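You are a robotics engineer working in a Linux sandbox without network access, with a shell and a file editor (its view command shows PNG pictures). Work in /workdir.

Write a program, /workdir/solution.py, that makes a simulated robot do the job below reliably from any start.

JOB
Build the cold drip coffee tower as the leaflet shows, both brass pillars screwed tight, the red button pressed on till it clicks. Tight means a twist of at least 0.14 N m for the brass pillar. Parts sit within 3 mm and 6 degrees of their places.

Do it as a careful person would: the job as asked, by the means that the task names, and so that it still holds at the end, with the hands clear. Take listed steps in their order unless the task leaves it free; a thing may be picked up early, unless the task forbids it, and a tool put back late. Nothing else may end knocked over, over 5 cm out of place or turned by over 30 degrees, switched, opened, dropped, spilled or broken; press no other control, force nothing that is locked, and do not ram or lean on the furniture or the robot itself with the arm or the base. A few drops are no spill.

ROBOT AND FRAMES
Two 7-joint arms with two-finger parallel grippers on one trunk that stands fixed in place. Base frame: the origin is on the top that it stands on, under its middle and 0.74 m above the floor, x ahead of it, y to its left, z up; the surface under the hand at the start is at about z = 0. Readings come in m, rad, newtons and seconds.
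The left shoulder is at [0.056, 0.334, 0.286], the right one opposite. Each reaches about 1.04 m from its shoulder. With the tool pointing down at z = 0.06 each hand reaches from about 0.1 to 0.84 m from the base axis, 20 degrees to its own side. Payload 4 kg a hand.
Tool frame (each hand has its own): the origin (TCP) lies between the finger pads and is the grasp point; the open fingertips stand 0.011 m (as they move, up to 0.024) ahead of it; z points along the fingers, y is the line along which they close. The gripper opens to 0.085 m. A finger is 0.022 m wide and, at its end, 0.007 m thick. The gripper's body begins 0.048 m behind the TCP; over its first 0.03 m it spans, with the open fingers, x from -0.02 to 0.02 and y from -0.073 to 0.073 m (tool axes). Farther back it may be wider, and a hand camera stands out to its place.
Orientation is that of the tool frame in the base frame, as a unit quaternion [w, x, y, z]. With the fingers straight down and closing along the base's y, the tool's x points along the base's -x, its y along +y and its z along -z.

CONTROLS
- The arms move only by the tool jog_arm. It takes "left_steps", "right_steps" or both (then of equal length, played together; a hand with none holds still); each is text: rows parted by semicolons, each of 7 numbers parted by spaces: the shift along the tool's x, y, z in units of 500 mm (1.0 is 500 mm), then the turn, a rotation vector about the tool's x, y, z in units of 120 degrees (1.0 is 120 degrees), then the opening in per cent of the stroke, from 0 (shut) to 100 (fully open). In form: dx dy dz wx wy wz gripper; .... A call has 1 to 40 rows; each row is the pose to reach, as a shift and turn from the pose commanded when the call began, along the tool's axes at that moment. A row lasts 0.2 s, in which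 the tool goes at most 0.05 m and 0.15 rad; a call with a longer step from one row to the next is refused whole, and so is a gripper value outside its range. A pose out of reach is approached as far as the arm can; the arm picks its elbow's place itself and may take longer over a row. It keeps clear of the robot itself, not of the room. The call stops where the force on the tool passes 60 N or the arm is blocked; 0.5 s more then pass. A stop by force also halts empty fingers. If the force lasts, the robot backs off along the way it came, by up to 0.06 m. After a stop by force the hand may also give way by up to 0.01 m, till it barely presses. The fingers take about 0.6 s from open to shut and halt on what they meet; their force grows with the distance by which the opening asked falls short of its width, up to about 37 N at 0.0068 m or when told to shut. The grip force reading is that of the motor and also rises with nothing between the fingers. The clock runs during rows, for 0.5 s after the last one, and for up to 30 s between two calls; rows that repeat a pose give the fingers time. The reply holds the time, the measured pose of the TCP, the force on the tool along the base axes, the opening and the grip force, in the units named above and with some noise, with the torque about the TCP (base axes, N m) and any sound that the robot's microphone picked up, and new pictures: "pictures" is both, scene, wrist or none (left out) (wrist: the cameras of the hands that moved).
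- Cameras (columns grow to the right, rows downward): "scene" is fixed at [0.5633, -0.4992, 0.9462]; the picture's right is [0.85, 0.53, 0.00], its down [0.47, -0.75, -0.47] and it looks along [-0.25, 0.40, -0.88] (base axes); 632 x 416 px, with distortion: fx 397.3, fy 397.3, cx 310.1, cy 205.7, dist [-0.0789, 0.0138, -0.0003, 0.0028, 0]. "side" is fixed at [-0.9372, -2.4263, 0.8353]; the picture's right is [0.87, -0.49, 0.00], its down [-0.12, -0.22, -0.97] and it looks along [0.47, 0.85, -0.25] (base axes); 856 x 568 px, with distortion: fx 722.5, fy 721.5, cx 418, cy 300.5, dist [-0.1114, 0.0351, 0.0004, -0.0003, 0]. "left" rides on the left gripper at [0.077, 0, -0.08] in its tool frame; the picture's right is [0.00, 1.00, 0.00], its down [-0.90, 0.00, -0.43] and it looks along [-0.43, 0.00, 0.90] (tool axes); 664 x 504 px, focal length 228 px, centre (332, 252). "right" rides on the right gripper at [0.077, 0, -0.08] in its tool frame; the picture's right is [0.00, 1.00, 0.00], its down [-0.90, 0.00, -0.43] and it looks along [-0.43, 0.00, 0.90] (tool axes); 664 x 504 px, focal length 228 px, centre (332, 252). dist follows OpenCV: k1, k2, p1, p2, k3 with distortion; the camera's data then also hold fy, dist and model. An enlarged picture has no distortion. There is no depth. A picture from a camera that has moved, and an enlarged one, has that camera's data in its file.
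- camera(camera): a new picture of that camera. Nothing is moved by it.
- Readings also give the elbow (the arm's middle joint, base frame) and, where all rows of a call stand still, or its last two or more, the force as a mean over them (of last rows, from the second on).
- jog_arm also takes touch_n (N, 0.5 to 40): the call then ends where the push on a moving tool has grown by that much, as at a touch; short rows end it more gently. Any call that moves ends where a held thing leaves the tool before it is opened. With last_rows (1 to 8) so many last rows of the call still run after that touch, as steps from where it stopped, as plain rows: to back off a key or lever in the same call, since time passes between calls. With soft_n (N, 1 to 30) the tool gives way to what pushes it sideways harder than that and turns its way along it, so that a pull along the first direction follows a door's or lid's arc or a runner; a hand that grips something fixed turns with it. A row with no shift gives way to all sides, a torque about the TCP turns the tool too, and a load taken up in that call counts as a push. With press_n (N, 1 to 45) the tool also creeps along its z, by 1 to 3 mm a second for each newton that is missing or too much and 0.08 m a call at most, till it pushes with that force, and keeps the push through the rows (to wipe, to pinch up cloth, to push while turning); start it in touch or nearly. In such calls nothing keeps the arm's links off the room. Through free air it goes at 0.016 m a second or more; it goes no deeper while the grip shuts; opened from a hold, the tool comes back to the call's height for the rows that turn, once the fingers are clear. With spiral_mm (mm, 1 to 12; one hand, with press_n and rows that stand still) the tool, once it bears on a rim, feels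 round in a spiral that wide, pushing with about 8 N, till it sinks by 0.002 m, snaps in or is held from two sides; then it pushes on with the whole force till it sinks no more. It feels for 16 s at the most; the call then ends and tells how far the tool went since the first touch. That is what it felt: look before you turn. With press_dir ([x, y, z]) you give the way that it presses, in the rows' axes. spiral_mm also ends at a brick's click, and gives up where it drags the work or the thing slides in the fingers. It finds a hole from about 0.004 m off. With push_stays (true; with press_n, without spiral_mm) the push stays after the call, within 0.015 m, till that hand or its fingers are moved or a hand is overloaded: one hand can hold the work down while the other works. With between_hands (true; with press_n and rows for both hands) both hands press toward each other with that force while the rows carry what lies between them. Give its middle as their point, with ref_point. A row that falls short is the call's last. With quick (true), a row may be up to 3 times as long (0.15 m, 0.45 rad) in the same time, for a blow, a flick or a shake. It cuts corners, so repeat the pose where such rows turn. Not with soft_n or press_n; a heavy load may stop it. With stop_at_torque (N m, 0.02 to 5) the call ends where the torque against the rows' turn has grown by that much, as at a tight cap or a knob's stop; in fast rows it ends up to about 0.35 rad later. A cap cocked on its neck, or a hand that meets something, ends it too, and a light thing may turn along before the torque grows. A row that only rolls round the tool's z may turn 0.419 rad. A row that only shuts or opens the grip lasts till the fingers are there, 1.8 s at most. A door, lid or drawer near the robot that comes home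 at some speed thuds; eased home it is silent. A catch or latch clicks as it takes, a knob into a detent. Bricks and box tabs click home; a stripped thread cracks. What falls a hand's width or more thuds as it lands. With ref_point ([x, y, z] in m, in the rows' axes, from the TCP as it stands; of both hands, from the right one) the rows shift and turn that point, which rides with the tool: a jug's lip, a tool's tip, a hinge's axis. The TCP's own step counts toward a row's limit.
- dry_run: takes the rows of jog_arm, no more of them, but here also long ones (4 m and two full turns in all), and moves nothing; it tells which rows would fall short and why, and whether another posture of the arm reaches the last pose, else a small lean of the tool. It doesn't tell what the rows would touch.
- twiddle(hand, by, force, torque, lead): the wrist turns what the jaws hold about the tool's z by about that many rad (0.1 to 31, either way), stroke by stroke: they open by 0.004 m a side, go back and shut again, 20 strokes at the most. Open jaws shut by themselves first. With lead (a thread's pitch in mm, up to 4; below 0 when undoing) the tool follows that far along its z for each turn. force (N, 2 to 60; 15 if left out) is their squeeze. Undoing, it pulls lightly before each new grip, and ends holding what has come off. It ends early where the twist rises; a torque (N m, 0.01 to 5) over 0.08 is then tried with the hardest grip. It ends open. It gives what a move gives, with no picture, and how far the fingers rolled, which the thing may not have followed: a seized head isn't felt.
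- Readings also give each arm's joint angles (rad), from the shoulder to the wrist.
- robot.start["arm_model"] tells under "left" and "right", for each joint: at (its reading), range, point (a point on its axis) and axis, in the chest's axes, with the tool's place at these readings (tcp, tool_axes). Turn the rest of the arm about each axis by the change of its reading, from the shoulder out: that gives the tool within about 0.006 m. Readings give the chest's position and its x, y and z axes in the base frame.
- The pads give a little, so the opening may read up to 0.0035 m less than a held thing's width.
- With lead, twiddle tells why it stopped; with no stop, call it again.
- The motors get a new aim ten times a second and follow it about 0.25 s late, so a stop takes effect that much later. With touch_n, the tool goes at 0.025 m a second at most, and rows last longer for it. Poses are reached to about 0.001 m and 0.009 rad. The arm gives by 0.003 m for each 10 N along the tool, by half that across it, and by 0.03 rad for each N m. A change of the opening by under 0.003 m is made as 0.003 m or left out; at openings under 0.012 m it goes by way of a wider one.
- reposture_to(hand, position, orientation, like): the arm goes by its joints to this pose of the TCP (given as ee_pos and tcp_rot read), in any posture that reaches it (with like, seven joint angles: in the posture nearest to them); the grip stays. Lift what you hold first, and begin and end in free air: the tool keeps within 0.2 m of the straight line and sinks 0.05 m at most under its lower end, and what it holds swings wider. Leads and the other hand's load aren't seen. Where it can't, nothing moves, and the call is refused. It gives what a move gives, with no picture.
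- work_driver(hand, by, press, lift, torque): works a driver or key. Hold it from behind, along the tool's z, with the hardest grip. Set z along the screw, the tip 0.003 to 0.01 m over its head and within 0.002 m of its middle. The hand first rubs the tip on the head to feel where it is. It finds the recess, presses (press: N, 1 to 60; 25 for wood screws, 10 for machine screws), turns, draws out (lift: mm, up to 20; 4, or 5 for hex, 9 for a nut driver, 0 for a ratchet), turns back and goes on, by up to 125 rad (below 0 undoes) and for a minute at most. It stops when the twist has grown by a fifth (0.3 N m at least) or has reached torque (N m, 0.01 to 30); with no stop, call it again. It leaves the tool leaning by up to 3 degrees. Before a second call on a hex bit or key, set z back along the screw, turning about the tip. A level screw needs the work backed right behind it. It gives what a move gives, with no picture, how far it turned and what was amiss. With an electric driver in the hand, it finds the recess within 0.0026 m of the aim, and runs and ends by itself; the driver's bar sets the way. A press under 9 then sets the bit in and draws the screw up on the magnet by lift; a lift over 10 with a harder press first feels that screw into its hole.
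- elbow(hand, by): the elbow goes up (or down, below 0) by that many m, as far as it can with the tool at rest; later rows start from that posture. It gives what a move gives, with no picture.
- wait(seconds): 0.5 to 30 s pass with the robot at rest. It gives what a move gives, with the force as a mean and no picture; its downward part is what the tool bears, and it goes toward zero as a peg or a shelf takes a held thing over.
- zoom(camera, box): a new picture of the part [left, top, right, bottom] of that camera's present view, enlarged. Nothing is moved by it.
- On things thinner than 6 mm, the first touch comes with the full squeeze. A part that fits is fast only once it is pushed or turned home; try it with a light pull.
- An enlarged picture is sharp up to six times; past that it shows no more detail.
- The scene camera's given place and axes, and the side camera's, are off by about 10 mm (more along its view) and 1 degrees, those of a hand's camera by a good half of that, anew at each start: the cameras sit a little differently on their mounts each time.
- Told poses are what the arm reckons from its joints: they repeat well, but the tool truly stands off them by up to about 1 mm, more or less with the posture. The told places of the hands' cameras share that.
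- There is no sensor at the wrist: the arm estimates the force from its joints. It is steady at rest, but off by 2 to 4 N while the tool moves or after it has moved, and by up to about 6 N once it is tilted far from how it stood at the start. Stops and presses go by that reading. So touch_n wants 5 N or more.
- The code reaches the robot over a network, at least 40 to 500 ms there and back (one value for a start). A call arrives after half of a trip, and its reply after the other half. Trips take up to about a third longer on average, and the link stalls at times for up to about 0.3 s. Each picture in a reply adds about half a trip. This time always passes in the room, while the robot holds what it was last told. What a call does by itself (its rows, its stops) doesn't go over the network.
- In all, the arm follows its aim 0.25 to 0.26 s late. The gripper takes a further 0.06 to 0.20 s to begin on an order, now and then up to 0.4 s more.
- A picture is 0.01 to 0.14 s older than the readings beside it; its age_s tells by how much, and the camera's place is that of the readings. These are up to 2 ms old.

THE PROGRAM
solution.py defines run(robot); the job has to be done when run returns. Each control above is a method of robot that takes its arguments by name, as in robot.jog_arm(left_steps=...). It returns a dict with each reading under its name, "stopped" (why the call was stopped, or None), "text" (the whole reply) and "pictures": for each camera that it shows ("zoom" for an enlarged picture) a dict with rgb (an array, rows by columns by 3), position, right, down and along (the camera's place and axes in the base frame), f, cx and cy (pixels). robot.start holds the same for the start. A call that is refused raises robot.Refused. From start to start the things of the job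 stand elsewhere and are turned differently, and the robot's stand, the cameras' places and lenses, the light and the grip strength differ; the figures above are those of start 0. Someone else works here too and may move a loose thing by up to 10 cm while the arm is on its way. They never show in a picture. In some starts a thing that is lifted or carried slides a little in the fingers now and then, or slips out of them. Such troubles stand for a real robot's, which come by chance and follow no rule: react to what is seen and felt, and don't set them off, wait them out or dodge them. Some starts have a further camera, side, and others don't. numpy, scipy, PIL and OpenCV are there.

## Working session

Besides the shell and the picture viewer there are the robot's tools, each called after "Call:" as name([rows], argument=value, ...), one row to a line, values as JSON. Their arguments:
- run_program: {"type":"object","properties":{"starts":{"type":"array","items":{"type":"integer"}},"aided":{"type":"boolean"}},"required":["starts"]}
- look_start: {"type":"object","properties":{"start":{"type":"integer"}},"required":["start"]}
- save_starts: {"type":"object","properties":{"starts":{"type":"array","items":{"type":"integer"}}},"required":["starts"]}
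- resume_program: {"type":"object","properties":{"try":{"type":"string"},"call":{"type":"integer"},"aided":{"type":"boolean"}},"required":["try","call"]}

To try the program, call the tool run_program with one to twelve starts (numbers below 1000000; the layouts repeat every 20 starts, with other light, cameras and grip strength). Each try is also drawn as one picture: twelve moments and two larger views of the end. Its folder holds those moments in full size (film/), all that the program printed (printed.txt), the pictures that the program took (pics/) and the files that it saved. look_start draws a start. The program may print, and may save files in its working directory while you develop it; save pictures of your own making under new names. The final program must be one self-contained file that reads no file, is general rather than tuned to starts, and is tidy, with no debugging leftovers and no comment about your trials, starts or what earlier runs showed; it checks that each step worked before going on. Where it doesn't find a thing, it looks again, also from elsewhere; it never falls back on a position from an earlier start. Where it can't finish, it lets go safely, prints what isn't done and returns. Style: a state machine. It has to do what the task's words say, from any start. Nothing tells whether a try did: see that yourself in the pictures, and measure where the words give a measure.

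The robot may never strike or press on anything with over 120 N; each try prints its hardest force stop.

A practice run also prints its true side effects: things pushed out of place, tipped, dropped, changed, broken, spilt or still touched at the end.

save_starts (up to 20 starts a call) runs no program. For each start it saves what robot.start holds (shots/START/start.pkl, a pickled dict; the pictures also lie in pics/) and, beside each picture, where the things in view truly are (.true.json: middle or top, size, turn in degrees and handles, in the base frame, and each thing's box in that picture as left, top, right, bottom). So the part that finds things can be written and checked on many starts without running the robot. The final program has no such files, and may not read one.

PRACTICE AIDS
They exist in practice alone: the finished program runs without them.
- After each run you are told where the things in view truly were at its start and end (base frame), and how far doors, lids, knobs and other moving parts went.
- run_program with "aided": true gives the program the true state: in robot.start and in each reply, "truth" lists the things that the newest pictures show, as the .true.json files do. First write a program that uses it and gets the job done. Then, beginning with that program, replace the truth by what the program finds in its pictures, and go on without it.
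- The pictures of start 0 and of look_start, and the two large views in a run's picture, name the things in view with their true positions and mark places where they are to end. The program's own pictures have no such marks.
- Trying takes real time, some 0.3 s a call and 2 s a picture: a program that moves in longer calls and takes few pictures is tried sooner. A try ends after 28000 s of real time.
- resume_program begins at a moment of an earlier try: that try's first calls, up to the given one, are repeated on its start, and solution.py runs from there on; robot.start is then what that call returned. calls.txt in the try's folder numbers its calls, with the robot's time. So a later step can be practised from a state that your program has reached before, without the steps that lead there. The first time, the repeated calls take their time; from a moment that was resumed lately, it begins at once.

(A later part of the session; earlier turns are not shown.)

```bash
cd /workdir; cat src/m_job.py
```

```text
# ------------------------------------------------------------ state machine

TRIES_A_STEP = 14
TIGHT = 0.2


class State(enum.Enum):
    (CALIBRATE, SURVEY, CHOOSE, SEARCH, APPROACH, LOCATE, PICK, CARRY, SET_DOWN, ALIGN, INSERT, SCREW, CLICK, RELEASE,
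     VERIFY, RECOVER, FINISH, DONE) = range(18)


FASTENING = {"pillar": State.SCREW, "button": State.CLICK}


class Goal(enum.Enum):
    """Where a grip can bring a part, and how little that is worth."""
    TOWER, STANDING, LYING = 0, 0.7, 3


class Builder:
    """Builds the tower. Each state is the method of its name, which returns the next state."""

    def __init__(self, robot):
        self.robot, self.scene = robot, Scene()
        self.arms = right, left = Arm(robot, "right"), Arm(robot, "left")
        right.other, left.other = left, right
        self.lookout = Lookout(self.arms, self.scene)
        self.arm, self.step, self.tries, self.fastened, self.misses = right, None, 0, False, []
        self.part = self.plan = self.seat = self.placing = self.gate = None

    def run(self):
        """Goes from state to state. Each going back counts as a try of the step in hand."""
        state = State.CALIBRATE
        while state is not State.DONE:
            try:
                following = getattr(self, state.name.lower())()
            except (Trouble, ValueError, self.robot.Refused) as trouble:
                print(f"{self.step.name if self.step else 'start'}, {state.name.lower()}: {trouble}")
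                if state in (State.APPROACH, State.PICK) and self.plan and not self.arm.load:
                    self.misses.append((self.arm, self.plan))
                following = State.DONE if state is State.FINISH else State.RECOVER if self.step else state
            self.tries += following.value <= state.value
            state = State.FINISH if self.tries > TRIES_A_STEP and following is not State.DONE else following

    # ........................................................ getting the part

    def calibrate(self):
        """Learns the hands' cameras and lifts the hands clear of all."""
        for arm in self.arms:
            arm.calibrate_camera()
            arm.go(arm.aim.lifted(max(0, 0.34 - arm.aim.p[2])))
        return State.SURVEY

    def survey(self):
        """Looks over the whole table, and once more from elsewhere if something doesn't show."""
        missing = self.lookout.survey()
        if "base" in missing:
            self.tries += 4
            raise Trouble("the base is not to be seen")
        return State.SURVEY if set(missing) - {"leaflet", "ring"} and not self.tries else State.CHOOSE

    def choose(self):
        """Takes up the leaflet's next step."""
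        scene = self.scene
        step = next((step for step in STEPS if step.name not in scene.tower), None)
        if step is None:
            return State.FINISH
        if step is not self.step:
            self.step, self.tries, self.fastened, self.misses = step, 0, False, []
        self.seat = scene.seated(step, scene.spots(step))
        if scene.lost_at is not None or not scene.parts(step.kind):
            return State.SEARCH
        self.part = min(scene.parts(step.kind), key=lambda part: norm(part.middle - self.seat.p))
        return State.APPROACH

    def search(self):
        """Looks for the part, whose place is not known."""
        thing = self.lookout.find_anew(self.step.kind, self.part)
        if not thing:
            self.tries += 3
            raise Trouble("it is nowhere to be seen")
        self.scene.add(thing)
        self.part = self.scene.loose[-1]
        return State.APPROACH

    def approach(self):
        """Chooses the arm and the grip, best one that can also put the part in place, and brings the hand over it."""
        self.plan = None
        for arm in self.arms:
            self.scene.room(arm).raise_elbow()
        stances = [Stance(lean, along) for lean in LEANS for along in OFF_CENTRE if not (along and self.part.shape.round)]
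        ways = [(abs(stance.lean) + 25 * abs(stance.along) + goal.value + 0.55 * (self.seat.p - self.part.middle) @ arm.outward
                 + sum(0.2 + 0.3 * (plan.stance == stance) for tried, plan in self.misses if tried is arm), (arm, stance, goal))
                for arm in self.arms for stance in stances for goal in Goal]
        for arm, stance, goal in best_first(ways, len(ways)):
            if self.can_take(arm, stance, goal) and self.reach_over(arm, stance):
                return State.LOCATE
        self.tries += 3
        raise Trouble("neither hand can get at it")

    def locate(self):
        """Looks from close by where the part and its neighbours are now."""
        return State.APPROACH if self.lookout.recheck(self.arm, self.part) else State.PICK

    def pick(self):
        """Closes the fingers on the part and lifts it, unless it only waits to be fastened."""
        arm, part, grip = self.arm, self.part, GRIPS[self.part.kind]
        arm.go(drawn_back(part.pose * self.plan.hold, part.top + 0.012))
        if not self.lookout.measure_part(arm, part):
            return State.APPROACH
        grasp = part.pose * self.plan.hold
        grasp = grasp.lifted(max(0, MM - self.scene.room(arm).headroom(grasp, grip.width * MM)))
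        arm.settle(drawn_back(grasp, part.top + 0.008))
        if arm.jog(arm.line(arm.aim, grasp, 0.005), touch_n=12):
            if norm(arm.pose.p - grasp.p) > 0.004:
                raise Trouble("the fingers met something on their way")
            arm.go(arm.aim.lifted(0.002))
        arm.grip((grip.width - grip.squeeze) * MM)
        held, self.part = arm.pose.inverse() * part.pose, self.scene.take(part)
        if not -4.5 < arm.opening / MM - grip.width < 2 or not arm.holding:
            self.scene.lost_at = part.middle
            raise Trouble(f"the fingers closed to {arm.opening / MM:.0f} mm, not on it")
        arm.load, arm.slid = self.part.at(held.moved(-EY * held.apply(UP * grip.tips * MM)[1])), 0.0
        if part.kind in FASTENING and norm(part.pose.p - self.seat.p) < 0.01 and part.pose.tilt < 0.15:
            arm.lower(arm.aim.p[2] - 0.003)
            return FASTENING[part.kind]
        arm.go(arm.aim.lifted(FIRST_LIFT), step=0.015)
        return State.CARRY

    # ..................................................... putting it in place

    def carry(self):
        """Brings the part over the tower, a little aside so that the camera sees where it is to go."""
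        arm, lookout = self.arm, self.lookout
        lookout.measure_load(arm)
        self.seat = self.scene.seated(self.step, self.scene.spots(self.step))
        rows = self.way_to_tower() or lookout.park(arm.other, arm.pose.p) and self.way_to_tower()
        if not rows:
            return State.SET_DOWN
        arm.travel(rows)
        lookout.watch(arm.other, np.mean(self.scene.spots(self.step), axis=0))
        return State.ALIGN

    def set_down(self):
        """Stands or lays the part on a free place of the table, or else puts it back, to take it anew."""
        arm, room = self.arm, self.scene.room(self.arm)
        for place in (*self.places(arm, Goal.STANDING), *self.places(arm, Goal.LYING), self.part.pose):
            hands = placings(room, arm.load, place)
            found = room.route([(hand.lifted(0.02 + arm.slack), arm.opening, [hand]) for hand in hands])
            if found:
                place = hands[found[0]] * arm.load.pose
                arm.travel(found[1])
                self.lookout.measure_load(arm)
                hand = place * arm.load.pose.inverse()
                arm.settle(hand.lifted(arm.aim.p[2] - hand.p[2]))
                arm.lower(hand.p[2] - 0.003)
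                self.scene.add(self.part.at(place))
                self.let_go(TRAVEL_HEIGHT)
                return State.CHOOSE
        raise Trouble("the hand finds no way to put it down")

    def align(self):
        """Measures the mates, brings the part just over them and measures how it sits in the fingers."""
        arm, step, lookout = self.arm, self.step, self.lookout
        lookout.measure_load(arm)
        if lookout.track_tower(arm):
            return State.CARRY
        self.seat = self.scene.seated(step, [lookout.measure_mate(arm, mate) for mate in step.mates])
        self.gate = self.seat.lifted(step.guided * MM)
        if step.gate:
            self.gate = Pose(lookout.measure_mate(arm, step.gate) - UP * LID_BORE, self.seat.R)
        hover = self.hand_for(self.gate).lifted(0.008)
        arm.settle(hover.lifted(max(0, arm.aim.p[2] - hover.p[2])), ROW_SHIFT)
        if arm.lower(hover.p[2], 0.005):
            arm.go(arm.aim.lifted(0.008))
        lookout.measure_load(arm, from_side=True)
        return State.INSERT

    def insert(self):
        """Lowers the part into its place until it bears, and feels for the way in where it bears too soon."""
        arm, step = self.arm, self.step
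        arm.settle(self.hand_for(self.gate).lifted(0.003), touch_n=12)
        arm.heard = ""
        if step.gate:
            self.feed(self.gate.lifted(-0.008), 0)
            arm.settle(self.hand_for(self.seat).lifted((step.guided + 3) * MM), 0.003)
        end = self.seat.lifted(step.short * MM)
        lacking = self.lowest_tips() - finger_tips(self.hand_for(end), arm.opening)
        if lacking < 0:
            self.feed(end, min(0.004 + max(0, arm.slid), -lacking))
        elif arm.lower(self.hand_for(end).p[2] + lacking):
            raise Trouble("it met the chamber's rim")
        return FASTENING.get(step.kind, State.RELEASE)

    def screw(self):
        """Turns the pillar down its stud until it is tight. A leaning hand can't, and takes it anew."""
        arm = self.arm
        arm.load = None
        for _ in range(5 if angle_between(arm.pose.axis, -UP) < 0.12 else 0):
            stop = arm.command(self.robot.twiddle, hand=arm.side, by=31, force=20, torque=TIGHT, lead=1.5)
            arm.asked, self.fastened = arm.opening, "torque asked" in (stop or "")
            if self.fastened or arm.opening < 0.01 or arm.pose.p[2] < (self.seat * self.plan.hold).p[2] - 0.006:
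                break
        return State.RELEASE

    def click(self):
        """Presses the button onto the rod until it has snapped on."""
        for push in (12, 22, 32):
            if "snap" not in self.arm.heard:
                self.arm.lower(self.arm.aim.p[2] - 0.006 - 0.0003 * push, touch=push)
        self.fastened |= "snap" in self.arm.heard
        return State.RELEASE

    def release(self):
        """Opens the fingers and draws the hand up and away."""
        self.let_go(max(self.scene.top, self.part.at(self.seat).top) + 0.02)
        return State.VERIFY

    def verify(self):
        """Sees whether the part sits where it should; in doubt, again from another side."""
        arm, part = self.arm, self.part.at(self.seat)
        arm.grip(FULL_OPENING)
        for widely in (False, True):
            if widely:
                self.lookout.hover(arm, part.middle, (60, -60, 120, -120, 0))
            seen, sure = self.lookout.inspect(arm, part, widely)
            if sure > 0.15 and sits(seen, part, self.scene.platform) and self.fastened == (part.kind in FASTENING):
                self.scene.tower[self.step.name] = part.at(settled(seen, part))
                return State.CHOOSE
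        if sure > 0.2:
            self.scene.loose.append(seen)
        else:
            self.scene.lost_at = part.middle
        raise Trouble("it isn't firmly in its place yet")

    # ....................................................... mishaps, the end

    def recover(self):
        """Draws the hand back, with the part if it still has it. A part that won't go in is taken anew."""
        arm = self.arm
        if arm.load and arm.holding:
            arm.go(arm.aim.lifted(np.clip(self.scene.top + 0.04 - arm.held.bottom, 0, 0.05)), step=0.01)
            return State.SET_DOWN if self.tries % 3 == 2 and arm.load.kind != "rod" else State.CARRY
        if arm.load and norm((arm.held.pose.p - self.seat.p)[:2]) < 0.015:
            return State.RELEASE
        if arm.load:
            self.scene.lost_at, arm.load = arm.held.middle, None
        arm.grip(max(arm.opening, GRIPS[self.step.kind].width * MM + LET_GO))
        arm.go(drawn_back(arm.aim, TRAVEL_HEIGHT))
        return State.CHOOSE

    def finish(self):
        """Tells what is left undone, puts down what a hand still holds and clears the hands."""
        left = [step.name for step in STEPS if step.name not in self.scene.tower]
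        print("Not done: " + ", ".join(left) if left else "The tower is built.")
        if self.arm.load:
            try:
                self.set_down()
            except Trouble:
                self.arm.lower(0.025, 0.005)
                self.let_go(TRAVEL_HEIGHT)
        for arm in self.arms:
            self.lookout.park(arm)
        return State.DONE

    # ................................................................ helpers

    def places(self, arm, goal):
        """The poses in which the part would be at a goal."""
        part = self.part
        if goal is Goal.TOWER:
            return [self.seat]
        free = free_places(self.scene, arm, part)
        if goal is Goal.STANDING:
            return [upright(place) for place in free if self.step.kind != "rod"]
        return [as_it_lies(part, place) for place in free if part.pose.tilt > 1]

    def can_take(self, arm, stance, goal):
        """Whether the hand, in that stance, could take the part and bring it to the goal."""
        room = self.scene.room(arm, self.part, alone=True)
        plans = grips(room, self.part, stance, self.misses)
        if not plans:
            return False
        load, floor = Thing(self.step.kind, plans[0].hold.inverse()), self.lowest_tips() * (goal is Goal.TOWER)
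        return (any(placings(room, load, place, floor) for place in self.places(arm, goal)[:2])
                and self.way_to_part(arm, plans, alone=True))

    def reach_over(self, arm, stance):
        """Brings the hand over the part, if a way is free once the other hand watches the tower or is parked."""
        scene, lookout = self.scene, self.lookout
        for make_way, spot in ((lookout.watch, np.mean(scene.spots(self.step), axis=0)), (lookout.park, self.part.middle)):
            make_way(arm.other, spot)
            plans = grips(scene.room(arm, self.part), self.part, stance, self.misses)
            found = self.way_to_part(arm, plans)
            if found:
                self.arm, self.plan = arm, plans[found[0]]
                arm.travel(found[1], self.plan.opening)
                return True
        return False

    def way_to_part(self, arm, plans, alone=False):
        goals = [(lookout_over(self.part, plan.hold), plan.opening, [grasp, grasp.lifted(FIRST_LIFT)])
                 for plan in plans for grasp in [self.part.pose * plan.hold]]
        return self.scene.room(arm, alone=alone).route(goals)

    def way_to_tower(self):
        """Chooses how the hand is to stand at the part's place. Returns the rows that lead near it, if any do."""
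        arm, room, goals = self.arm, self.scene.room(self.arm), []
        for hand in placings(room, arm.load, self.seat, self.lowest_tips()):
            over = hand.lifted(self.scene.top + 0.01 + arm.slack - min(self.seat.p[2], hand_corners(hand, 0)[:, 2].min()))
            ahead, beside = unit(np.cross(over.R[:, 1], UP)), over.R[:, 1]
            plain = self.part.shape.round and over.R[2, 0] < 0.85
            asides = [0.06 * ahead] if plain else [0.03 * ahead + side * beside for side in (0.06, -0.06)]
            goals += [(over.moved(aside), arm.opening, [over, hand]) for aside in asides
                      if room.gap(over.moved(aside), arm.opening, arm.load) > 0.008]
        found = room.route(goals)
        if found:
            self.placing = goals[found[0]][2][-1] * arm.load.pose
        return found and found[1]

    def hand_for(self, place):
        """The pose of the hand that has its load at a place, turned about its axis as was planned."""
        spin = wrap(self.placing.yaw - place.yaw)
        if not self.part.shape.round:
            spin = np.pi * round(spin / np.pi)
        return place.turned(UP * spin) * self.arm.load.pose.inverse()

    def lowest_tips(self):
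        """How low the finger tips may go: they don't fit into the chamber with the filter."""
        return self.scene.tower["chamber"].top + 1.5 * MM if self.step.kind == "filter" else 0.0

    def feed(self, place, beyond):
        """Lowers the load to a place, or up to so much farther until it bears. Where it bears too soon, and not
        because it has slid in the fingers, the hand feels for the way in."""
        def early():
            return arm.pose.p[2] - self.hand_for(place).p[2] - 0.2 * abs(arm.slid)

        arm = self.arm
        for _ in range(2):
            if not arm.lower(self.hand_for(place).p[2] - beyond) or early() < 1.5 * MM:
                return
            self.lookout.measure_load(arm)
            if early() < 1.5 * MM:
                return
            arm.jog([arm.aim] * 3, press_n=10, spiral_mm=3, press_dir=[float(x) for x in -arm.aim.R[2]])
            if early() < 3.5 * MM:
                return
        raise Trouble(f"it stays {early() / MM:.0f} mm above its place")

    def let_go(self, height):
        """Opens the fingers a little and lifts the hand until all of it is above a height."""
        arm = self.arm
        arm.load = None
        arm.grip(GRIPS[self.step.kind].width * MM + LET_GO)
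        arm.go(arm.aim.lifted(max(0, height - hand_corners(arm.aim, arm.opening)[:, 2].min())), step=0.02)


def sits(seen, meant, platform):
    """Whether a part is seen in the place that is meant for it, over its mate or on the tower's axis."""
    aside = min(norm((seen.middle - other.middle)[:2]) for other in (meant, platform))
    above = (seen.middle - meant.middle)[2]
    return (aside < (2.2 if seen.kind == "coaster" else 3) * MM and seen.pose.tilt < 0.09
            and -5 * MM < above < (5 if seen.kind == "rod" else 2.7) * MM)


def settled(seen, meant):
    """The pose to note for a part in its place: as it is seen where it has play, else as it is meant."""
    if seen.kind in ("pillar", "finial"):
        return meant.pose
    return Pose([*seen.pose.p[:2], meant.pose.p[2]], seen.pose.R if seen.kind == "rod" else meant.pose.R)


def run(robot):
    Builder(robot).run()
```

```bash
cd /workdir; cat src/g_arm.py src/h_room.py src/i_steps.py
```

```text
# ---------------------------------------------------------------------- arms

ROW_SHIFT, ROW_TURN, ROWS_A_CALL = 0.045, 0.14, 40
PICTURE = np.array([664.0, 504.0])
LINK_RADIUS = 0.055
TOUCH = 7.0
FELL_SHORT = "it fell short"
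TRUNK = np.array([(0, 0, 0.03), (0.04, 0, 0.085), (-0.07, 0, 0.085)] + [(-0.03 * i, 0, 0.1 + 0.1 * i) for i in range(6)])


class Trouble(Exception):
    """Something did not go as it was meant to."""


class Slip(Trouble):
    """The held thing has left the fingers."""


def link_balls(joints):
    """Middles of balls along the upper arm and the forearm, for the joints' points of one or more postures."""
    shares = np.linspace(0, 1, 8)[:, None]
    return np.concatenate([joints[..., a, None, :] * (1 - shares) + joints[..., b, None, :] * shares
                           for a, b in ((1, 3), (3, 5))], axis=-2)


class Arm:
    """One arm with its hand and camera: what it reads, what it holds and how it is moved."""

    def __init__(self, robot, side):
        start = robot.start
        self.robot, self.side, self.outward = robot, side, EY if side == "left" else -EY
        self.chain = Chain(start["arm_model"][side], Pose(start["chest position"], np.transpose(start["chest axes"])))
        self.column = self.chain.shoulder * [1, 1, 0] + UP * np.linspace(0, self.chain.shoulder[2], 8)[:, None]
        self.other, self.load, self.slid, self.mount, self.gain, self.heard = None, None, 0.0, Pose(), 1.0, ""
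        self.camera_offsets = np.zeros((0, 7))
        self.take_in(start)
        self.aim, self.asked = self.pose, FULL_OPENING

    def take_in(self, reply):
        reading = {key[len(self.side) + 1:]: value for key, value in reply.items() if key.startswith(self.side)}
        w, x, y, z = reading["tcp_rot"]
        self.pose = Pose(reading["ee_pos"], Rotation.from_quat([x, y, z, w]).as_matrix())
        self.posture, self.opening = np.array(reading["joint angles"]), reading["grip_width"]
        self.heard += reply.get("heard", "")

    @property
    def held(self):
        """The load, where it is in the room."""
        return self.load.at(self.pose * self.load.pose)

    @property
    def slack(self):
        """The room to leave under the load, should it slide."""
        return max(0.025, GRIPS[self.load.kind].span - self.slid)

    @property
    def holding(self):
        """Whether something keeps the fingers from closing as far as they were asked to."""
        return self.opening > self.asked + 0.8 * MM

    @property
    def joints(self):
        return self.chain.forward(self.posture[None])[0][0]

    def line(self, start, end, step=ROW_SHIFT, posture=None):
        """Poses along a straight move; from a given posture, the hand turns the way that its wrist has room."""
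        swings = [shortest_turn(-UP, pose.axis) for pose in (start, end)]
        first, last = (Pose(R=swing.T @ pose.R @ POINTING_DOWN).yaw for swing, pose in zip(swings, (start, end)))
        swing, change, spin = turn_vector(swings[0]), np.subtract(*map(turn_vector, swings[::-1])), wrap(last - first)
        if posture is not None:
            a, b = (pose.p - self.chain.hand * pose.axis - self.chain.shoulder for pose in (start, end))
            sense = -self.outward[1]
            wrist = posture[6] + sense * (spin - np.arctan2(b[1], b[0]) + np.arctan2(a[1], a[0]))
            spin += sense * (wrap(wrist) - wrist)
        count = int(max(norm(end.p - start.p) / step, (norm(change) + abs(spin)) / ROW_TURN)) + 1
        return [Pose(start.p + share * (end.p - start.p), turn(swing + share * change) @ tool_axes(first + share * spin))
                for share in np.arange(1, count + 1) / count]

    def jog(self, poses, opening=None, **options):
        """Goes through the poses, a row each. Returns why the robot stopped before their end, if it did."""
        self.asked = self.asked if opening is None else float(np.clip(opening, 0, FULL_OPENING))
        for i in range(0, len(poses), ROWS_A_CALL):
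            start, part = self.aim, poses[i:i + ROWS_A_CALL]
            rows = [(*start.local(pose.p) / 0.5, *turn_vector(start.R.T @ pose.R) / np.radians(120),
                     100 * self.asked / FULL_OPENING) for pose in part]
            steps = ";".join(" ".join(f"{number:.6f}" for number in row) for row in rows)
            stop = self.command(self.robot.jog_arm, **{f"{self.side}_steps": steps}, **options)
            if stop and "row's line" in stop:
                self.aim = min(part, key=lambda pose: norm(pose.p - self.pose.p))
                along = unit(part[-1].p - start.p)
                self.aim = self.aim.moved(along * (along @ (self.pose.p - self.aim.p)))
            if stop or "press_n" in options:
                return stop
            off, turned = self.pose.p - part[-1].p, turn_vector(self.pose.R @ part[-1].R.T)
            if norm(off) > 0.008 or norm(turned) > 0.06:
                return FELL_SHORT
            trust = min(0.3 + 2 * norm(part[-1].p - start.p), 0.7)
            self.aim = part[-1].turned(trust * turned).moved(trust * off)
        return None

    def command(self, control, **arguments):
        """Calls one of the robot's controls and goes on from where that leaves the hand."""
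        reply = control(**arguments)
        self.take_in(reply)
        self.aim = self.pose
        if self.load and ("left the tool" in (reply["stopped"] or "") or not self.holding):
            raise Slip(f"the {self.load.kind} slipped out of the fingers")
        return reply["stopped"]

    def travel(self, poses, opening=None, **options):
        """Goes through the poses in free air."""
        stop = self.jog(poses, opening, **options)
        if stop == FELL_SHORT and norm(self.pose.p - poses[-1].p) < 0.025:
            stop = self.jog(self.line(self.aim, poses[-1], 0.015), **options)
        if stop:
            raise Trouble(f"the {self.side} arm stopped: {stop}")

    def go(self, goal, opening=None, step=ROW_SHIFT, **options):
        self.travel(self.line(self.aim, goal, step), opening, **options)

    def settle(self, goal, step=0.02, **options):
        """Goes to a pose nearby, and again while the arm misses it by more than its usual play."""
        for _ in range(4):
            self.go(goal, step=step, **options)
            if norm((goal.p - self.pose.p)[:2]) < 0.8 * MM and norm(turn_vector(self.pose.R.T @ goal.R)) < 0.009:
                break

    def lower(self, height, step=0.002, touch=TOUCH):
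        """Goes straight down until the TCP is at a height. Tells whether the hand met something before."""
        return bool(self.jog(self.line(self.aim, self.aim.lifted(height - self.aim.p[2]), step), touch_n=touch))

    def grip(self, opening):
        self.jog([self.aim], opening)

    def blocks(self):
        """Convex blocks that cover the arm, without its hand."""
        ball = 0.9 * LINK_RADIUS * unit(np.array(list(np.ndindex(3, 3, 3))) - 1.0)
        return [middle + ball for middle in (*self.column, *link_balls(self.joints))]

    def calibrate_camera(self):
        """Learns where the camera sits and how it renders colours. The hand has to be open."""
        pictures = [self.picture(), self.picture(PICTURE * [0.5, 0.75], 2)]
        self.mount, _ = calibrate([View(picture, opening=self.opening) for picture in pictures])
        self.gain = white_balance(View(pictures[0], self.mount, self.opening))

    def picture(self, middle=PICTURE / 2, times=1):
        if times > 1:
            half = PICTURE / 2 / times
            middle = np.clip(middle, half, PICTURE - half)
            box = [float(edge) for edge in (*(middle - half), *(middle + half))]
            picture = self.robot.zoom(camera=self.side, box=box)["pictures"]["zoom"]
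        else:
            picture = self.robot.camera(camera=self.side)["pictures"][self.side]
        return {**picture, "position": self.camera_place(picture["position"])}

    def camera_place(self, told):
        """The camera's told place, less its steady offsets (along the tool's and the base's axes) from the tool's."""
        axes = np.hstack([self.pose.R, np.eye(3)])
        rows = np.vstack([self.camera_offsets, np.column_stack([axes, told - self.pose.apply(HAND_CAMERA.p)])])
        self.camera_offsets = rows
        return told - axes @ np.linalg.lstsq(rows[:, :6], rows[:, 6], rcond=0.05)[0]

    def look(self, point=None, radius=None, load=True):
        """A new view: the whole one, or an enlarged one of a ball round a point. With load, that counts as in the way."""
        if point is None:
            picture = self.picture()
        else:
            seen = (self.pose * HAND_CAMERA * self.mount).local(point)
            depth = max(seen[2], 0.03)
            picture = self.picture(PICTURE / 2 + 228 * seen[:2] / depth, min(6, 1.1 * depth ** 2 / norm(seen) / radius))
        other_hand = self.other.pose.apply(box_corners(*hand_boxes(self.other.opening)))
        trunk = TRUNK[:, None] + box_corners(np.zeros((1, 3)), np.full((1, 3), 0.045))
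        view = View(picture, self.mount, self.opening, self.gain, [*self.blocks(), *self.other.blocks(), *other_hand, *trunk])
        return view.masked(self.held) if load and self.load else view


# ------------------------------------------------------------------ planning

TRAVEL_HEIGHT = 0.13
TRAVEL_GAP = 0.015
JOINT_MARGIN = 0.04
HUBS = (0.38, 0.2), (0.45, 0.0), (0.47, 0.33)


class Way(NamedTuple):
    """Rows that the arm can follow, with the pose and the posture in which they leave it."""
    rows: list
    pose: Pose
    posture: np.ndarray


def backward(pose):
    """The shift along the fingers that takes the hand one unit higher."""
    return pose.axis / min(pose.axis[2], -0.5)


class Room:
    """All that one arm has to keep clear of, and the ways between it."""

    def __init__(self, arm, things, walls, alone=False):
        self.arm, self.things, self.walls = arm, things, walls
        other = arm.other
        hand = other.pose.apply([(0, -0.035, -0.01), (0, 0.035, -0.01), (0, -0.04, -0.06), (0, 0.04, -0.06),
                                 (0.06, 0, -0.11), (0.03, 0, -0.16), (0, 0, -0.11), (0, 0, -0.21), (0, 0, -0.26)])
        self.balls = np.concatenate([TRUNK, other.column, *([] if alone else [link_balls(other.joints), hand])])
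        solid = [thing.pose.apply(thing.shape.points) for thing in things if thing.kind != "mat"]
        balls = np.concatenate([self.balls, arm.column])
        self.points = np.concatenate([balls, *solid])
        self.radii = LINK_RADIUS * (np.arange(len(self.points)) < len(balls))
        self.tree, self.ball_tree = cKDTree(np.concatenate([[(0, 0, -1)], *solid])), cKDTree(self.balls)
        self._departures = {}

    def gap(self, pose, opening, load=None, floor=-1.0):
        """How far the hand at a pose keeps from all above the floor, but for the table and the mats.

        A load counts too, with the room that it would take if it slid down in the fingers.
        """
        middles, halves = hand_boxes(opening)
        points = pose.local(self.points)
        near = np.all(np.abs(points - (0.025, 0, -0.14)) < (0.11, 0.12, 0.25) + self.radii[:, None], axis=1)
        near &= self.points[:, 2] + self.radii > floor
        beyond = np.abs(points[near].T[:, None] - middles.T[:, :, None]) - halves.T[:, :, None]
        beyond[0, -2:], beyond[1, -2:] = norm(points[near, :2]) - halves[-2:, :1], -1
        gaps = (np.sqrt(np.sum(np.maximum(beyond, 0) ** 2, axis=0)) + np.minimum(beyond.max(axis=0), 0)).min(axis=0)
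        gap = (gaps - self.radii[near]).min(initial=0.03)
        for slide in (0, self.arm.slack) if load else ():
            points = (pose * load.pose).lifted(-slide).local(self.points) - load.shape.middle
            gap = min(gap, (np.maximum(load.shape.outside(points), np.abs(points[:, 2]) - load.shape.middle[2])
                            - self.radii).min())
        return min(gap, (self.walls - hand_corners(pose, opening)[:, :2]).min())

    def headroom(self, pose, opening):
        """How far the hand at a pose keeps above the table and the mats."""
        corners = hand_corners(pose, opening)
        return (corners[:, 2] - support_height(self.things, corners, "hand")).min()

    def links_free(self, postures):
        """Whether the arm's links keep clear of all, for each of the postures."""
        links = link_balls(self.arm.chain.forward(postures)[0])[:, 2:]
        gaps = [self.tree.query(links, distance_upper_bound=0.1)[0], (self.walls - links[..., :2]).min(axis=2),
                links[..., 2], self.ball_tree.query(links)[0] - LINK_RADIUS]
        return np.min(gaps, axis=(0, 2)) > LINK_RADIUS + 0.025

    def raise_elbow(self):
        """Brings the elbow, which drifts as the arm works, back up as far as there is room."""
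        arm = self.arm
        postures = arm.chain.rising(arm.posture)
        free = self.links_free(postures)
        heights = arm.chain.forward(postures)[0][np.cumsum(~free & (np.cumsum(free) > 0)) == 0, 3, 2]
        if heights[-1] > heights[0] + 0.012:
            arm.command(arm.robot.elbow, hand=arm.side, by=float(heights[-1] - heights[0]))

    def reaches(self, pose):
        postures = self.arm.chain.postures(pose)
        return len(postures) and self.links_free(postures).any()

    def extend(self, way, end, opening=None, least=TRAVEL_GAP):
        """The way, led on straight to a pose; None unless the arm has room for that.

        With an opening, the hand too has to keep the least gap, or the one that it sets out with.
        """
        if way is None or norm(end.p - way.pose.p) + norm(end.R - way.pose.R).sum() < 1e-6:
            return way
        chain, leg = self.arm.chain, self.arm.line(way.pose, end, 0.04, way.posture)
        postures = chain.follow(way.posture, leg)
        if postures is None or chain.margin(postures).min() < min(JOINT_MARGIN, chain.margin(way.posture) - 0.005):
            return None
        if not self.links_free(postures)[2 * (not way.rows):].all():
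            return None
        if opening is not None:
            least = min(least, self.least_gap(way.pose, opening))
            if any(self.gap(pose, opening, self.arm.load) <= least for pose in leg):
                return None
        return Way([*way.rows, *way.rows[-1:], *leg], end, postures[-1])

    def least_gap(self, pose, opening):
        """The gap to keep near a pose: the usual one, or what the pose itself leaves."""
        return min(TRAVEL_GAP, self.gap(pose, opening, self.arm.load) - MM)

    def travel_height(self, pose):
        """The height at which the hand, turned as at a pose, and its load pass over all loose things."""
        load = self.arm.load
        return TRAVEL_HEIGHT + max(0.025, pose.p[2] - load.at(pose * load.pose).bottom if load else 0)

    def departures(self, opening, detour):
        """The ways up from where the hand is, the lowest first; with a detour, they lead on to an open place."""
        if (opening, detour) not in self._departures:
            arm, start = self.arm, self.arm.aim
            here, low = Way([], start, arm.posture), self.travel_height(start)
            if detour:
                hubs = [Pose(x * EX + y * arm.outward + UP * z, start.R) for z in (low + 0.04, low + 0.16) for x, y in HUBS]
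                firsts = [*self.departures(opening, False), here]
                ways = [next(filter(None, (self.extend(way, hub, opening) for way in firsts)), None) for hub in hubs]
            else:
                rises = dict.fromkeys(max(0, height - start.p[2]) for height in (*np.arange(low, 0.46, 0.05), low - 0.025))
                ways = [self.extend(here, start.lifted(rise), opening)
                        or self.extend(here, start.moved(backward(start) * rise), opening) for rise in rises]
            self._departures[opening, detour] = [way for way in ways if way and self.gap(way.pose, opening, arm.load) > MM]
        return self._departures[opening, detour]

    def route(self, goals):
        """The first of the goals to which a way is free, by its number, and the rows that lead there; or None.

        A goal is a pose, the hand's opening on the way, and the poses to which the arm has to go on from there.
        """
        goals = [(i, *goal) for i, goal in enumerate(goals)]
        for first, detour in itertools.product(range(0, len(goals), 6), (False, True)):
            for i, goal, opening, onward in goals[first:first + 6]:
                least = self.least_gap(goal, opening)
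                for way in self.departures(opening, detour):
                    if detour:
                        way = self.extend(way, Pose(way.pose.p, goal.R), opening)
                    height = way and max(way.pose.p[2] * (not detour or way.pose.p[2] > 0.25), self.travel_height(goal))
                    for pose in (goal.lifted(max(0, height - goal.p[2])), goal) if way else ():
                        way = self.extend(way, pose, opening, least)
                    if functools.reduce(self.extend, onward, way):
                        return i, way.rows or [goal]
        return None


# ------------------------------------------------------------ leaflet's steps

class Grip(NamedTuple):
    """Where a part is taken, in mm: the heights between which the fingers hold it, and its width there.
    They are asked to close by the squeeze more."""
    tips: float
    top: float
    width: float
    squeeze: float = 8

    @property
    def span(self):
        """How far (m) the part can slide in the fingers before it leaves them."""
        return (self.top - self.tips + 3) * MM


GRIPS = {
    "coaster": Grip(3.5, 9, 58), "carafe": Grip(16, 36, 56), "collar": Grip(6, 14, 46, 5), "deck": Grip(-2, 8, 60),
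    "pillar": Grip(30, 66, 18), "chamber": Grip(22, 52, 42), "filter": Grip(35, 43, 12), "spreader": Grip(6, 13, 46),
    "finial": Grip(3, 14, 18), "seat": Grip(28, 39, 19.6), "rod": Grip(40, 83, 5.2), "stand": Grip(40, 83, 5.2),
    "tank": Grip(18, 46, 58), "lid": Grip(12, 20, 19.6), "button": Grip(4, 14, 16),
}


class Mate(NamedTuple):
    """The spot that takes a part: on what an earlier step built, where on that (mm) and how far round it to look."""
    step: str
    x: float
    z: float
    radius: float

    @property
    def focus(self):
        return np.array([self.x, 0, self.z]) * MM, self.radius * MM


class Step(NamedTuple):
    """A part and its mates. In mm: how far below them it ends, over how much of that way it is guided,
    and how far short of its place it stands after a light push. A gate is a mate that it passes on its way."""
    name: str
    kind: str
    mates: tuple
    depth: float
    guided: float
    short: float = 0
    gate: Mate = None


STUDS = Mate("base", -SPAN, 121, 24), Mate("base", SPAN, 121, 24)
PINS = Mate("first pillar", 0, 87, 24), Mate("second pillar", 0, 87, 24)
CHAMBER_RIM = Mate("chamber", 0, 52, 26)
ROD_TIP = Mate("rod", 0, 85, 14)
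STEPS = (
    Step("coaster", "coaster", (Mate("base", 0, 20.3, 38),), 2.3, 2.3),
    Step("carafe", "carafe", (Mate("coaster", 0, 9, 32),), 2.8, 2.8),
    Step("collar", "collar", (Mate("carafe", 0, 56, 26),), 6.8, 6.8),
    Step("lower deck", "deck", STUDS, 21, 21),
    Step("first pillar", "pillar", STUDS[:1], 13, 13, 4.5),
    Step("second pillar", "pillar", STUDS[1:], 13, 13, 4.5),
    Step("chamber", "chamber", (Mate("lower deck", 0, 8, 45),), 14, 14),
    Step("filter", "filter", (CHAMBER_RIM,), 48, 48),
    Step("spreader", "spreader", (CHAMBER_RIM,), 6, 6),
    Step("upper deck", "deck", PINS, 20.2, 20.2),
    Step("first finial", "finial", PINS[:1], 12.2, 12.2),
    Step("second finial", "finial", PINS[1:], 12.2, 12.2),
    Step("seat", "seat", (Mate("upper deck", 0, 8, 45),), 22.2, 22.2),
    Step("rod", "rod", (Mate("seat", 0, 40, 18),), 28.5, 28.5),
    Step("tank", "tank", (Mate("seat", 0, 40, 32),), 13.8, 13.8),
    Step("lid", "lid", (Mate("tank", 0, 46, 33),), 7, 7, gate=ROD_TIP),
    Step("button", "button", (ROD_TIP,), 9, 9, 4.5),
)
LID_BORE = 6 * MM
```

```bash
cd /workdir; cat src/j_scene.py src/k_plans.py
```

```text
# ----------------------------------------------------------------- the table

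PLAIN, SURE, LIKELY = 0.5, 0.4, 0.25
SEARCH_ORDER = ("leaflet mat mat base deck deck coaster tank collar chamber spreader seat pillar pillar filter "
                "finial finial button lid stand carafe ring").split()


class Scene:
    """What is known of the table: the things that stay, the loose parts and the tower as far as it is built."""

    def __init__(self):
        self.fixed, self.loose, self.tower, self.lost_at = [], [], {}, None
        self.low, self.high = np.array([-0.06, -0.6]), np.array([0.66, 0.62])

    def things(self, *without):
        return [thing for thing in (*self.fixed, *self.loose, *self.tower.values()) if thing not in without]

    def room(self, arm, *without, alone=False):
        """The room that an arm has; alone, the other arm is thought away."""
        return Room(arm, self.things(*without), self.high + 0.01, alone)

    def off_support(self, thing):
        """Whether a thing rests on something other than what its kind usually has under it."""
        return abs(support_height(self.fixed, thing.middle[None], thing.kind)[0] - thing.bottom) > 3.5 * MM

    def rest(self, thing):
        """Puts a thing that was measured a little off the table, a mat or its bars onto them."""
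        if thing.pose.tilt < 0.04:
            thing.pose = upright(thing.pose.p, thing.pose.yaw)
        for kind in (thing.kind, "any"):
            off = support_height(self.fixed, thing.middle[None], kind)[0] - thing.bottom
            if abs(off) < 3.5 * MM and thing.kind in GRIPS:
                thing.pose = thing.pose.lifted(off)

    def add(self, thing):
        self.rest(thing)
        for socket in [other for other in self.fixed if other.kind == "socket"]:
            if thing.kind == "rod" and thing.pose.tilt < 0.3 and norm(thing.pose.p - socket.pose.p) < 0.025:
                self.fixed.remove(socket)
                thing = Thing("stand", socket.pose)
        if thing.kind == "base":
            self.tower["base"] = thing
        else:
            (self.loose if thing.kind in GRIPS else self.fixed).append(thing)

    def parts(self, kind):
        """The loose parts of a kind; the stand is the rod in its socket."""
        return [thing for thing in self.loose if kind == ("rod" if thing.kind == "stand" else thing.kind)]

    def take(self, thing):
        """Takes a part off the table and returns it."""
        self.loose.remove(thing)
        if thing.kind != "stand":
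            return thing
        self.fixed.append(Thing("socket", thing.pose))
        return Thing("rod", thing.pose)

    def relocate(self, thing, pose):
        """Notes a loose thing's new pose, turned about its axis as little as its shape allows."""
        if thing.shape.round:
            pose = Pose(pose.p, shortest_turn(thing.pose.axis, pose.axis) @ thing.pose.R)
        else:
            pose = pose * upright((0, 0, 0), np.pi * (pose.R[:, 0] @ thing.pose.R[:, 0] < 0))
        thing.pose = pose
        self.rest(thing)

    def around(self, place, radius):
        """The corners of the piece of table round a place."""
        return np.maximum(place[:2] - radius, self.low), np.minimum(place[:2] + radius, self.high)

    @property
    def boards(self):
        return [thing for thing in self.tower.values() if not thing.shape.round]

    @property
    def platform(self):
        return self.boards[-1]

    @property
    def top(self):
        return max(thing.top for thing in self.tower.values())

    def move_tower(self, thing, pose):
        """Takes the whole tower along with one of its parts, which was seen at a new pose."""
        change = pose * thing.pose.inverse()
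        for part in self.tower.values():
            part.pose = change * part.pose

    def spots(self, step):
        """Where the step's mates are."""
        return [self.tower[mate.step].pose.apply(mate.focus[0]) for mate in step.mates]

    def seated(self, step, spots):
        """The pose in which the step's part ends."""
        yaw = np.arctan2(*(spots[-1] - spots[0])[1::-1])
        return upright(np.mean(spots, axis=0) - UP * step.depth * MM, yaw)


# --------------------------------------------------------- choosing the grips

LEANS = np.radians([0, -8, 8, -17, 17, -32, 32, 45, -55, -72, -90])
OFF_CENTRE = 0, -0.03, 0.03, -0.062, 0.062
LET_GO = 0.012
FIRST_LIFT = 0.04


class Stance(NamedTuple):
    """How the hand stands to a part: its lean from the part's axis, and how far along a board from its middle."""
    lean: float
    along: float


class Plan(NamedTuple):
    """How a part is to be taken: the hand's pose in the part's frame, its stance, and its opening on the way there."""
    hold: Pose
    stance: Stance
    opening: float


def hold_on(kind, spin, lean):
    """The tool's pose in the frame of a part that it grips, spun about the part's axis and leaning from it."""
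    grip, axes = GRIPS[kind], tool_axes(spin, lean)
    past = np.interp(abs(lean), [0.8, np.pi / 2], [0, 6 * MM])
    tips = np.array([np.clip(lean / 0.5, -1, 1) * 7 * MM, 0, finger_reach(grip.width * MM) - past])
    return Pose(UP * (grip.tips + 4.5 * abs(np.sin(lean))) * MM - axes @ tips, axes)


def bites(kind, hold):
    """Whether enough of the part lies between the pads."""
    grip = GRIPS[kind]
    line = hold.local(UP * np.arange(max(grip.tips, 0) + 0.5, grip.top)[:, None] * MM)
    between = np.abs(line / MM - (0, 0, finger_reach(grip.width * MM) / MM - 18.5)) < (11.5, 2, 18.5)
    return between.all(axis=1).sum() >= min(10, 0.55 * len(line))


def spins_of(part):
    """The turns about a part's axis that make no difference to it."""
    if not part.shape.round:
        return 0, np.pi
    return np.arctan2(part.pose.R[2, 1], part.pose.R[2, 0]) + np.radians(np.arange(0, 360, 10))


def drawn_back(pose, height):
    """The pose, drawn back along its fingers until their tips are at a height."""
    return pose.moved(backward(pose) * max(0, height + 0.025 - pose.p[2]))


def lookout_over(part, hold):
    """The pose from which the hand sees a part, and then goes straight to it."""
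    return drawn_back(part.pose * hold, max(TRAVEL_HEIGHT, part.top + 0.03))


def turning(arm, goal):
    """What it costs the arm to turn its hand to a pose: the turn itself, and nearness to the wrist's limit."""
    reach = goal.p - arm.chain.hand * goal.axis - arm.chain.shoulder
    yaw = Pose(R=shortest_turn(goal.axis, -UP) @ goal.R @ POINTING_DOWN).yaw
    wrist = wrap(yaw - np.arctan2(reach[1], reach[0]) - np.pi) * -arm.outward[1]
    return 0.4 * abs(wrist - arm.posture[6]) + 3 * max(0, abs(wrist) - 2.1)


def best_first(costed, count=24):
    return [each for _, each in sorted(costed, key=lambda pair: pair[0])[:count]]


def grips(room, part, stance, misses=()):
    """The ways to take the part that leave the hand room, the best first; those like an earlier miss come late."""
    def floor(pose):
        return hand_corners(pose, width)[:, 2].min() - MM

    arm, width, plans = room.arm, GRIPS[part.kind].width * MM, []
    for spin in spins_of(part):
        grasp = part.pose * hold_on(part.kind, spin, stance.lean).moved(EX * stance.along)
        lifts = max(0, MM - room.headroom(grasp, width)) + np.arange(7) * MM if grasp.axis[2] < -0.5 else ()
        lift = next((up for up in lifts if room.gap(grasp.lifted(up), width, floor=floor(grasp) + up) > 0.002), None)
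        if lift is None:
            continue
        grasp = grasp.lifted(lift)
        hold = part.pose.inverse() * grasp
        if not bites(part.kind, hold.moved(-EX * stance.along)) or not room.reaches(grasp):
            continue
        missed = sum(tried is arm and abs(plan.hold.R[:, 1] @ hold.R[:, 1]) > 0.9 for tried, plan in misses)
        way = [grasp, *arm.line(grasp, lookout_over(part, hold), 0.025)]
        for slack in (0.024, 0.012, 0.007):
            opening = min(width + slack, FULL_OPENING)
            gap = min(*(room.gap(grasp.lifted(up), width, floor=floor(grasp)) for up in (0, FIRST_LIFT / 2, FIRST_LIFT)),
                      *(room.gap(pose, opening, floor=floor(grasp)) for pose in way))
            if gap > 0.002 and room.headroom(grasp, opening) > 0:
                cost = turning(arm, grasp) + 150 * (0.024 - slack) + 300 * (lift - min(gap, 0.015)) + 5 * missed
                plans.append((cost, Plan(hold, stance, opening)))
                break
    return best_first(plans)


def placings(room, load, place, floor=0.0):
    """The poses of the hand, with a load at a place, that leave it room, the best first.

    The hand goes no lower than the floor.
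    """
    arm, width, found = room.arm, GRIPS[load.kind].width * MM, []
    for spin in spins_of(load.at(upright(place.p))):
        hand = place.turned(UP * spin) * load.pose.inverse()
        low = hand.lifted(max(0, floor - finger_tips(hand, width)))
        if room.headroom(low, width) < 0.5 * MM or not room.reaches(low):
            continue
        gap = min(room.gap(low.lifted(up), opening, floor=hand_corners(low, width)[:, 2].min() + 2 * MM)
                  for up in (0, 0.015, 0.03, 0.06) for opening in (width, width + LET_GO))
        if gap > 0.002:
            found.append((turning(arm, hand) - 400 * min(gap, 0.012), hand))
    return best_first(found)


def as_it_lies(part, place):
    """The pose of a part that is moved to a place on the table without being turned."""
    return part.pose.moved(place - [*part.middle[:2], part.bottom])


def free_places(scene, arm, part):
    """Level places far from other things, within the arm's reach and best within both arms', to put a part on."""
    places = ground_grid((0.14, scene.low[1] + 0.1), scene.high - 0.08, 0.02).reshape(-1, 3)
    things = scene.things(part)
    solid = np.concatenate([thing.pose.apply(thing.shape.points)[:, :2] for thing in things if thing.kind != "mat"])
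    room = cKDTree(solid).query(places[:, :2])[0] - part.shape.size
    for mat in (thing for thing in things if thing.kind == "mat"):
        room[np.abs(mat.shape.outside(mat.pose.local(places))) < part.shape.size + 0.01] = 0
    handy = [np.abs(norm((places - each.chain.shoulder)[:, :2]) - 0.47) < 0.16 for each in (arm, arm.other)]
    places[:, 2] = support_height(things, places, "part")
    cost = norm(places - part.middle) - 8 * np.minimum(room, 0.08) - 0.5 * handy[1]
    usable = (room > 0.03) & handy[0]
    return best_first(zip(cost[usable], places[usable]), 8)
```

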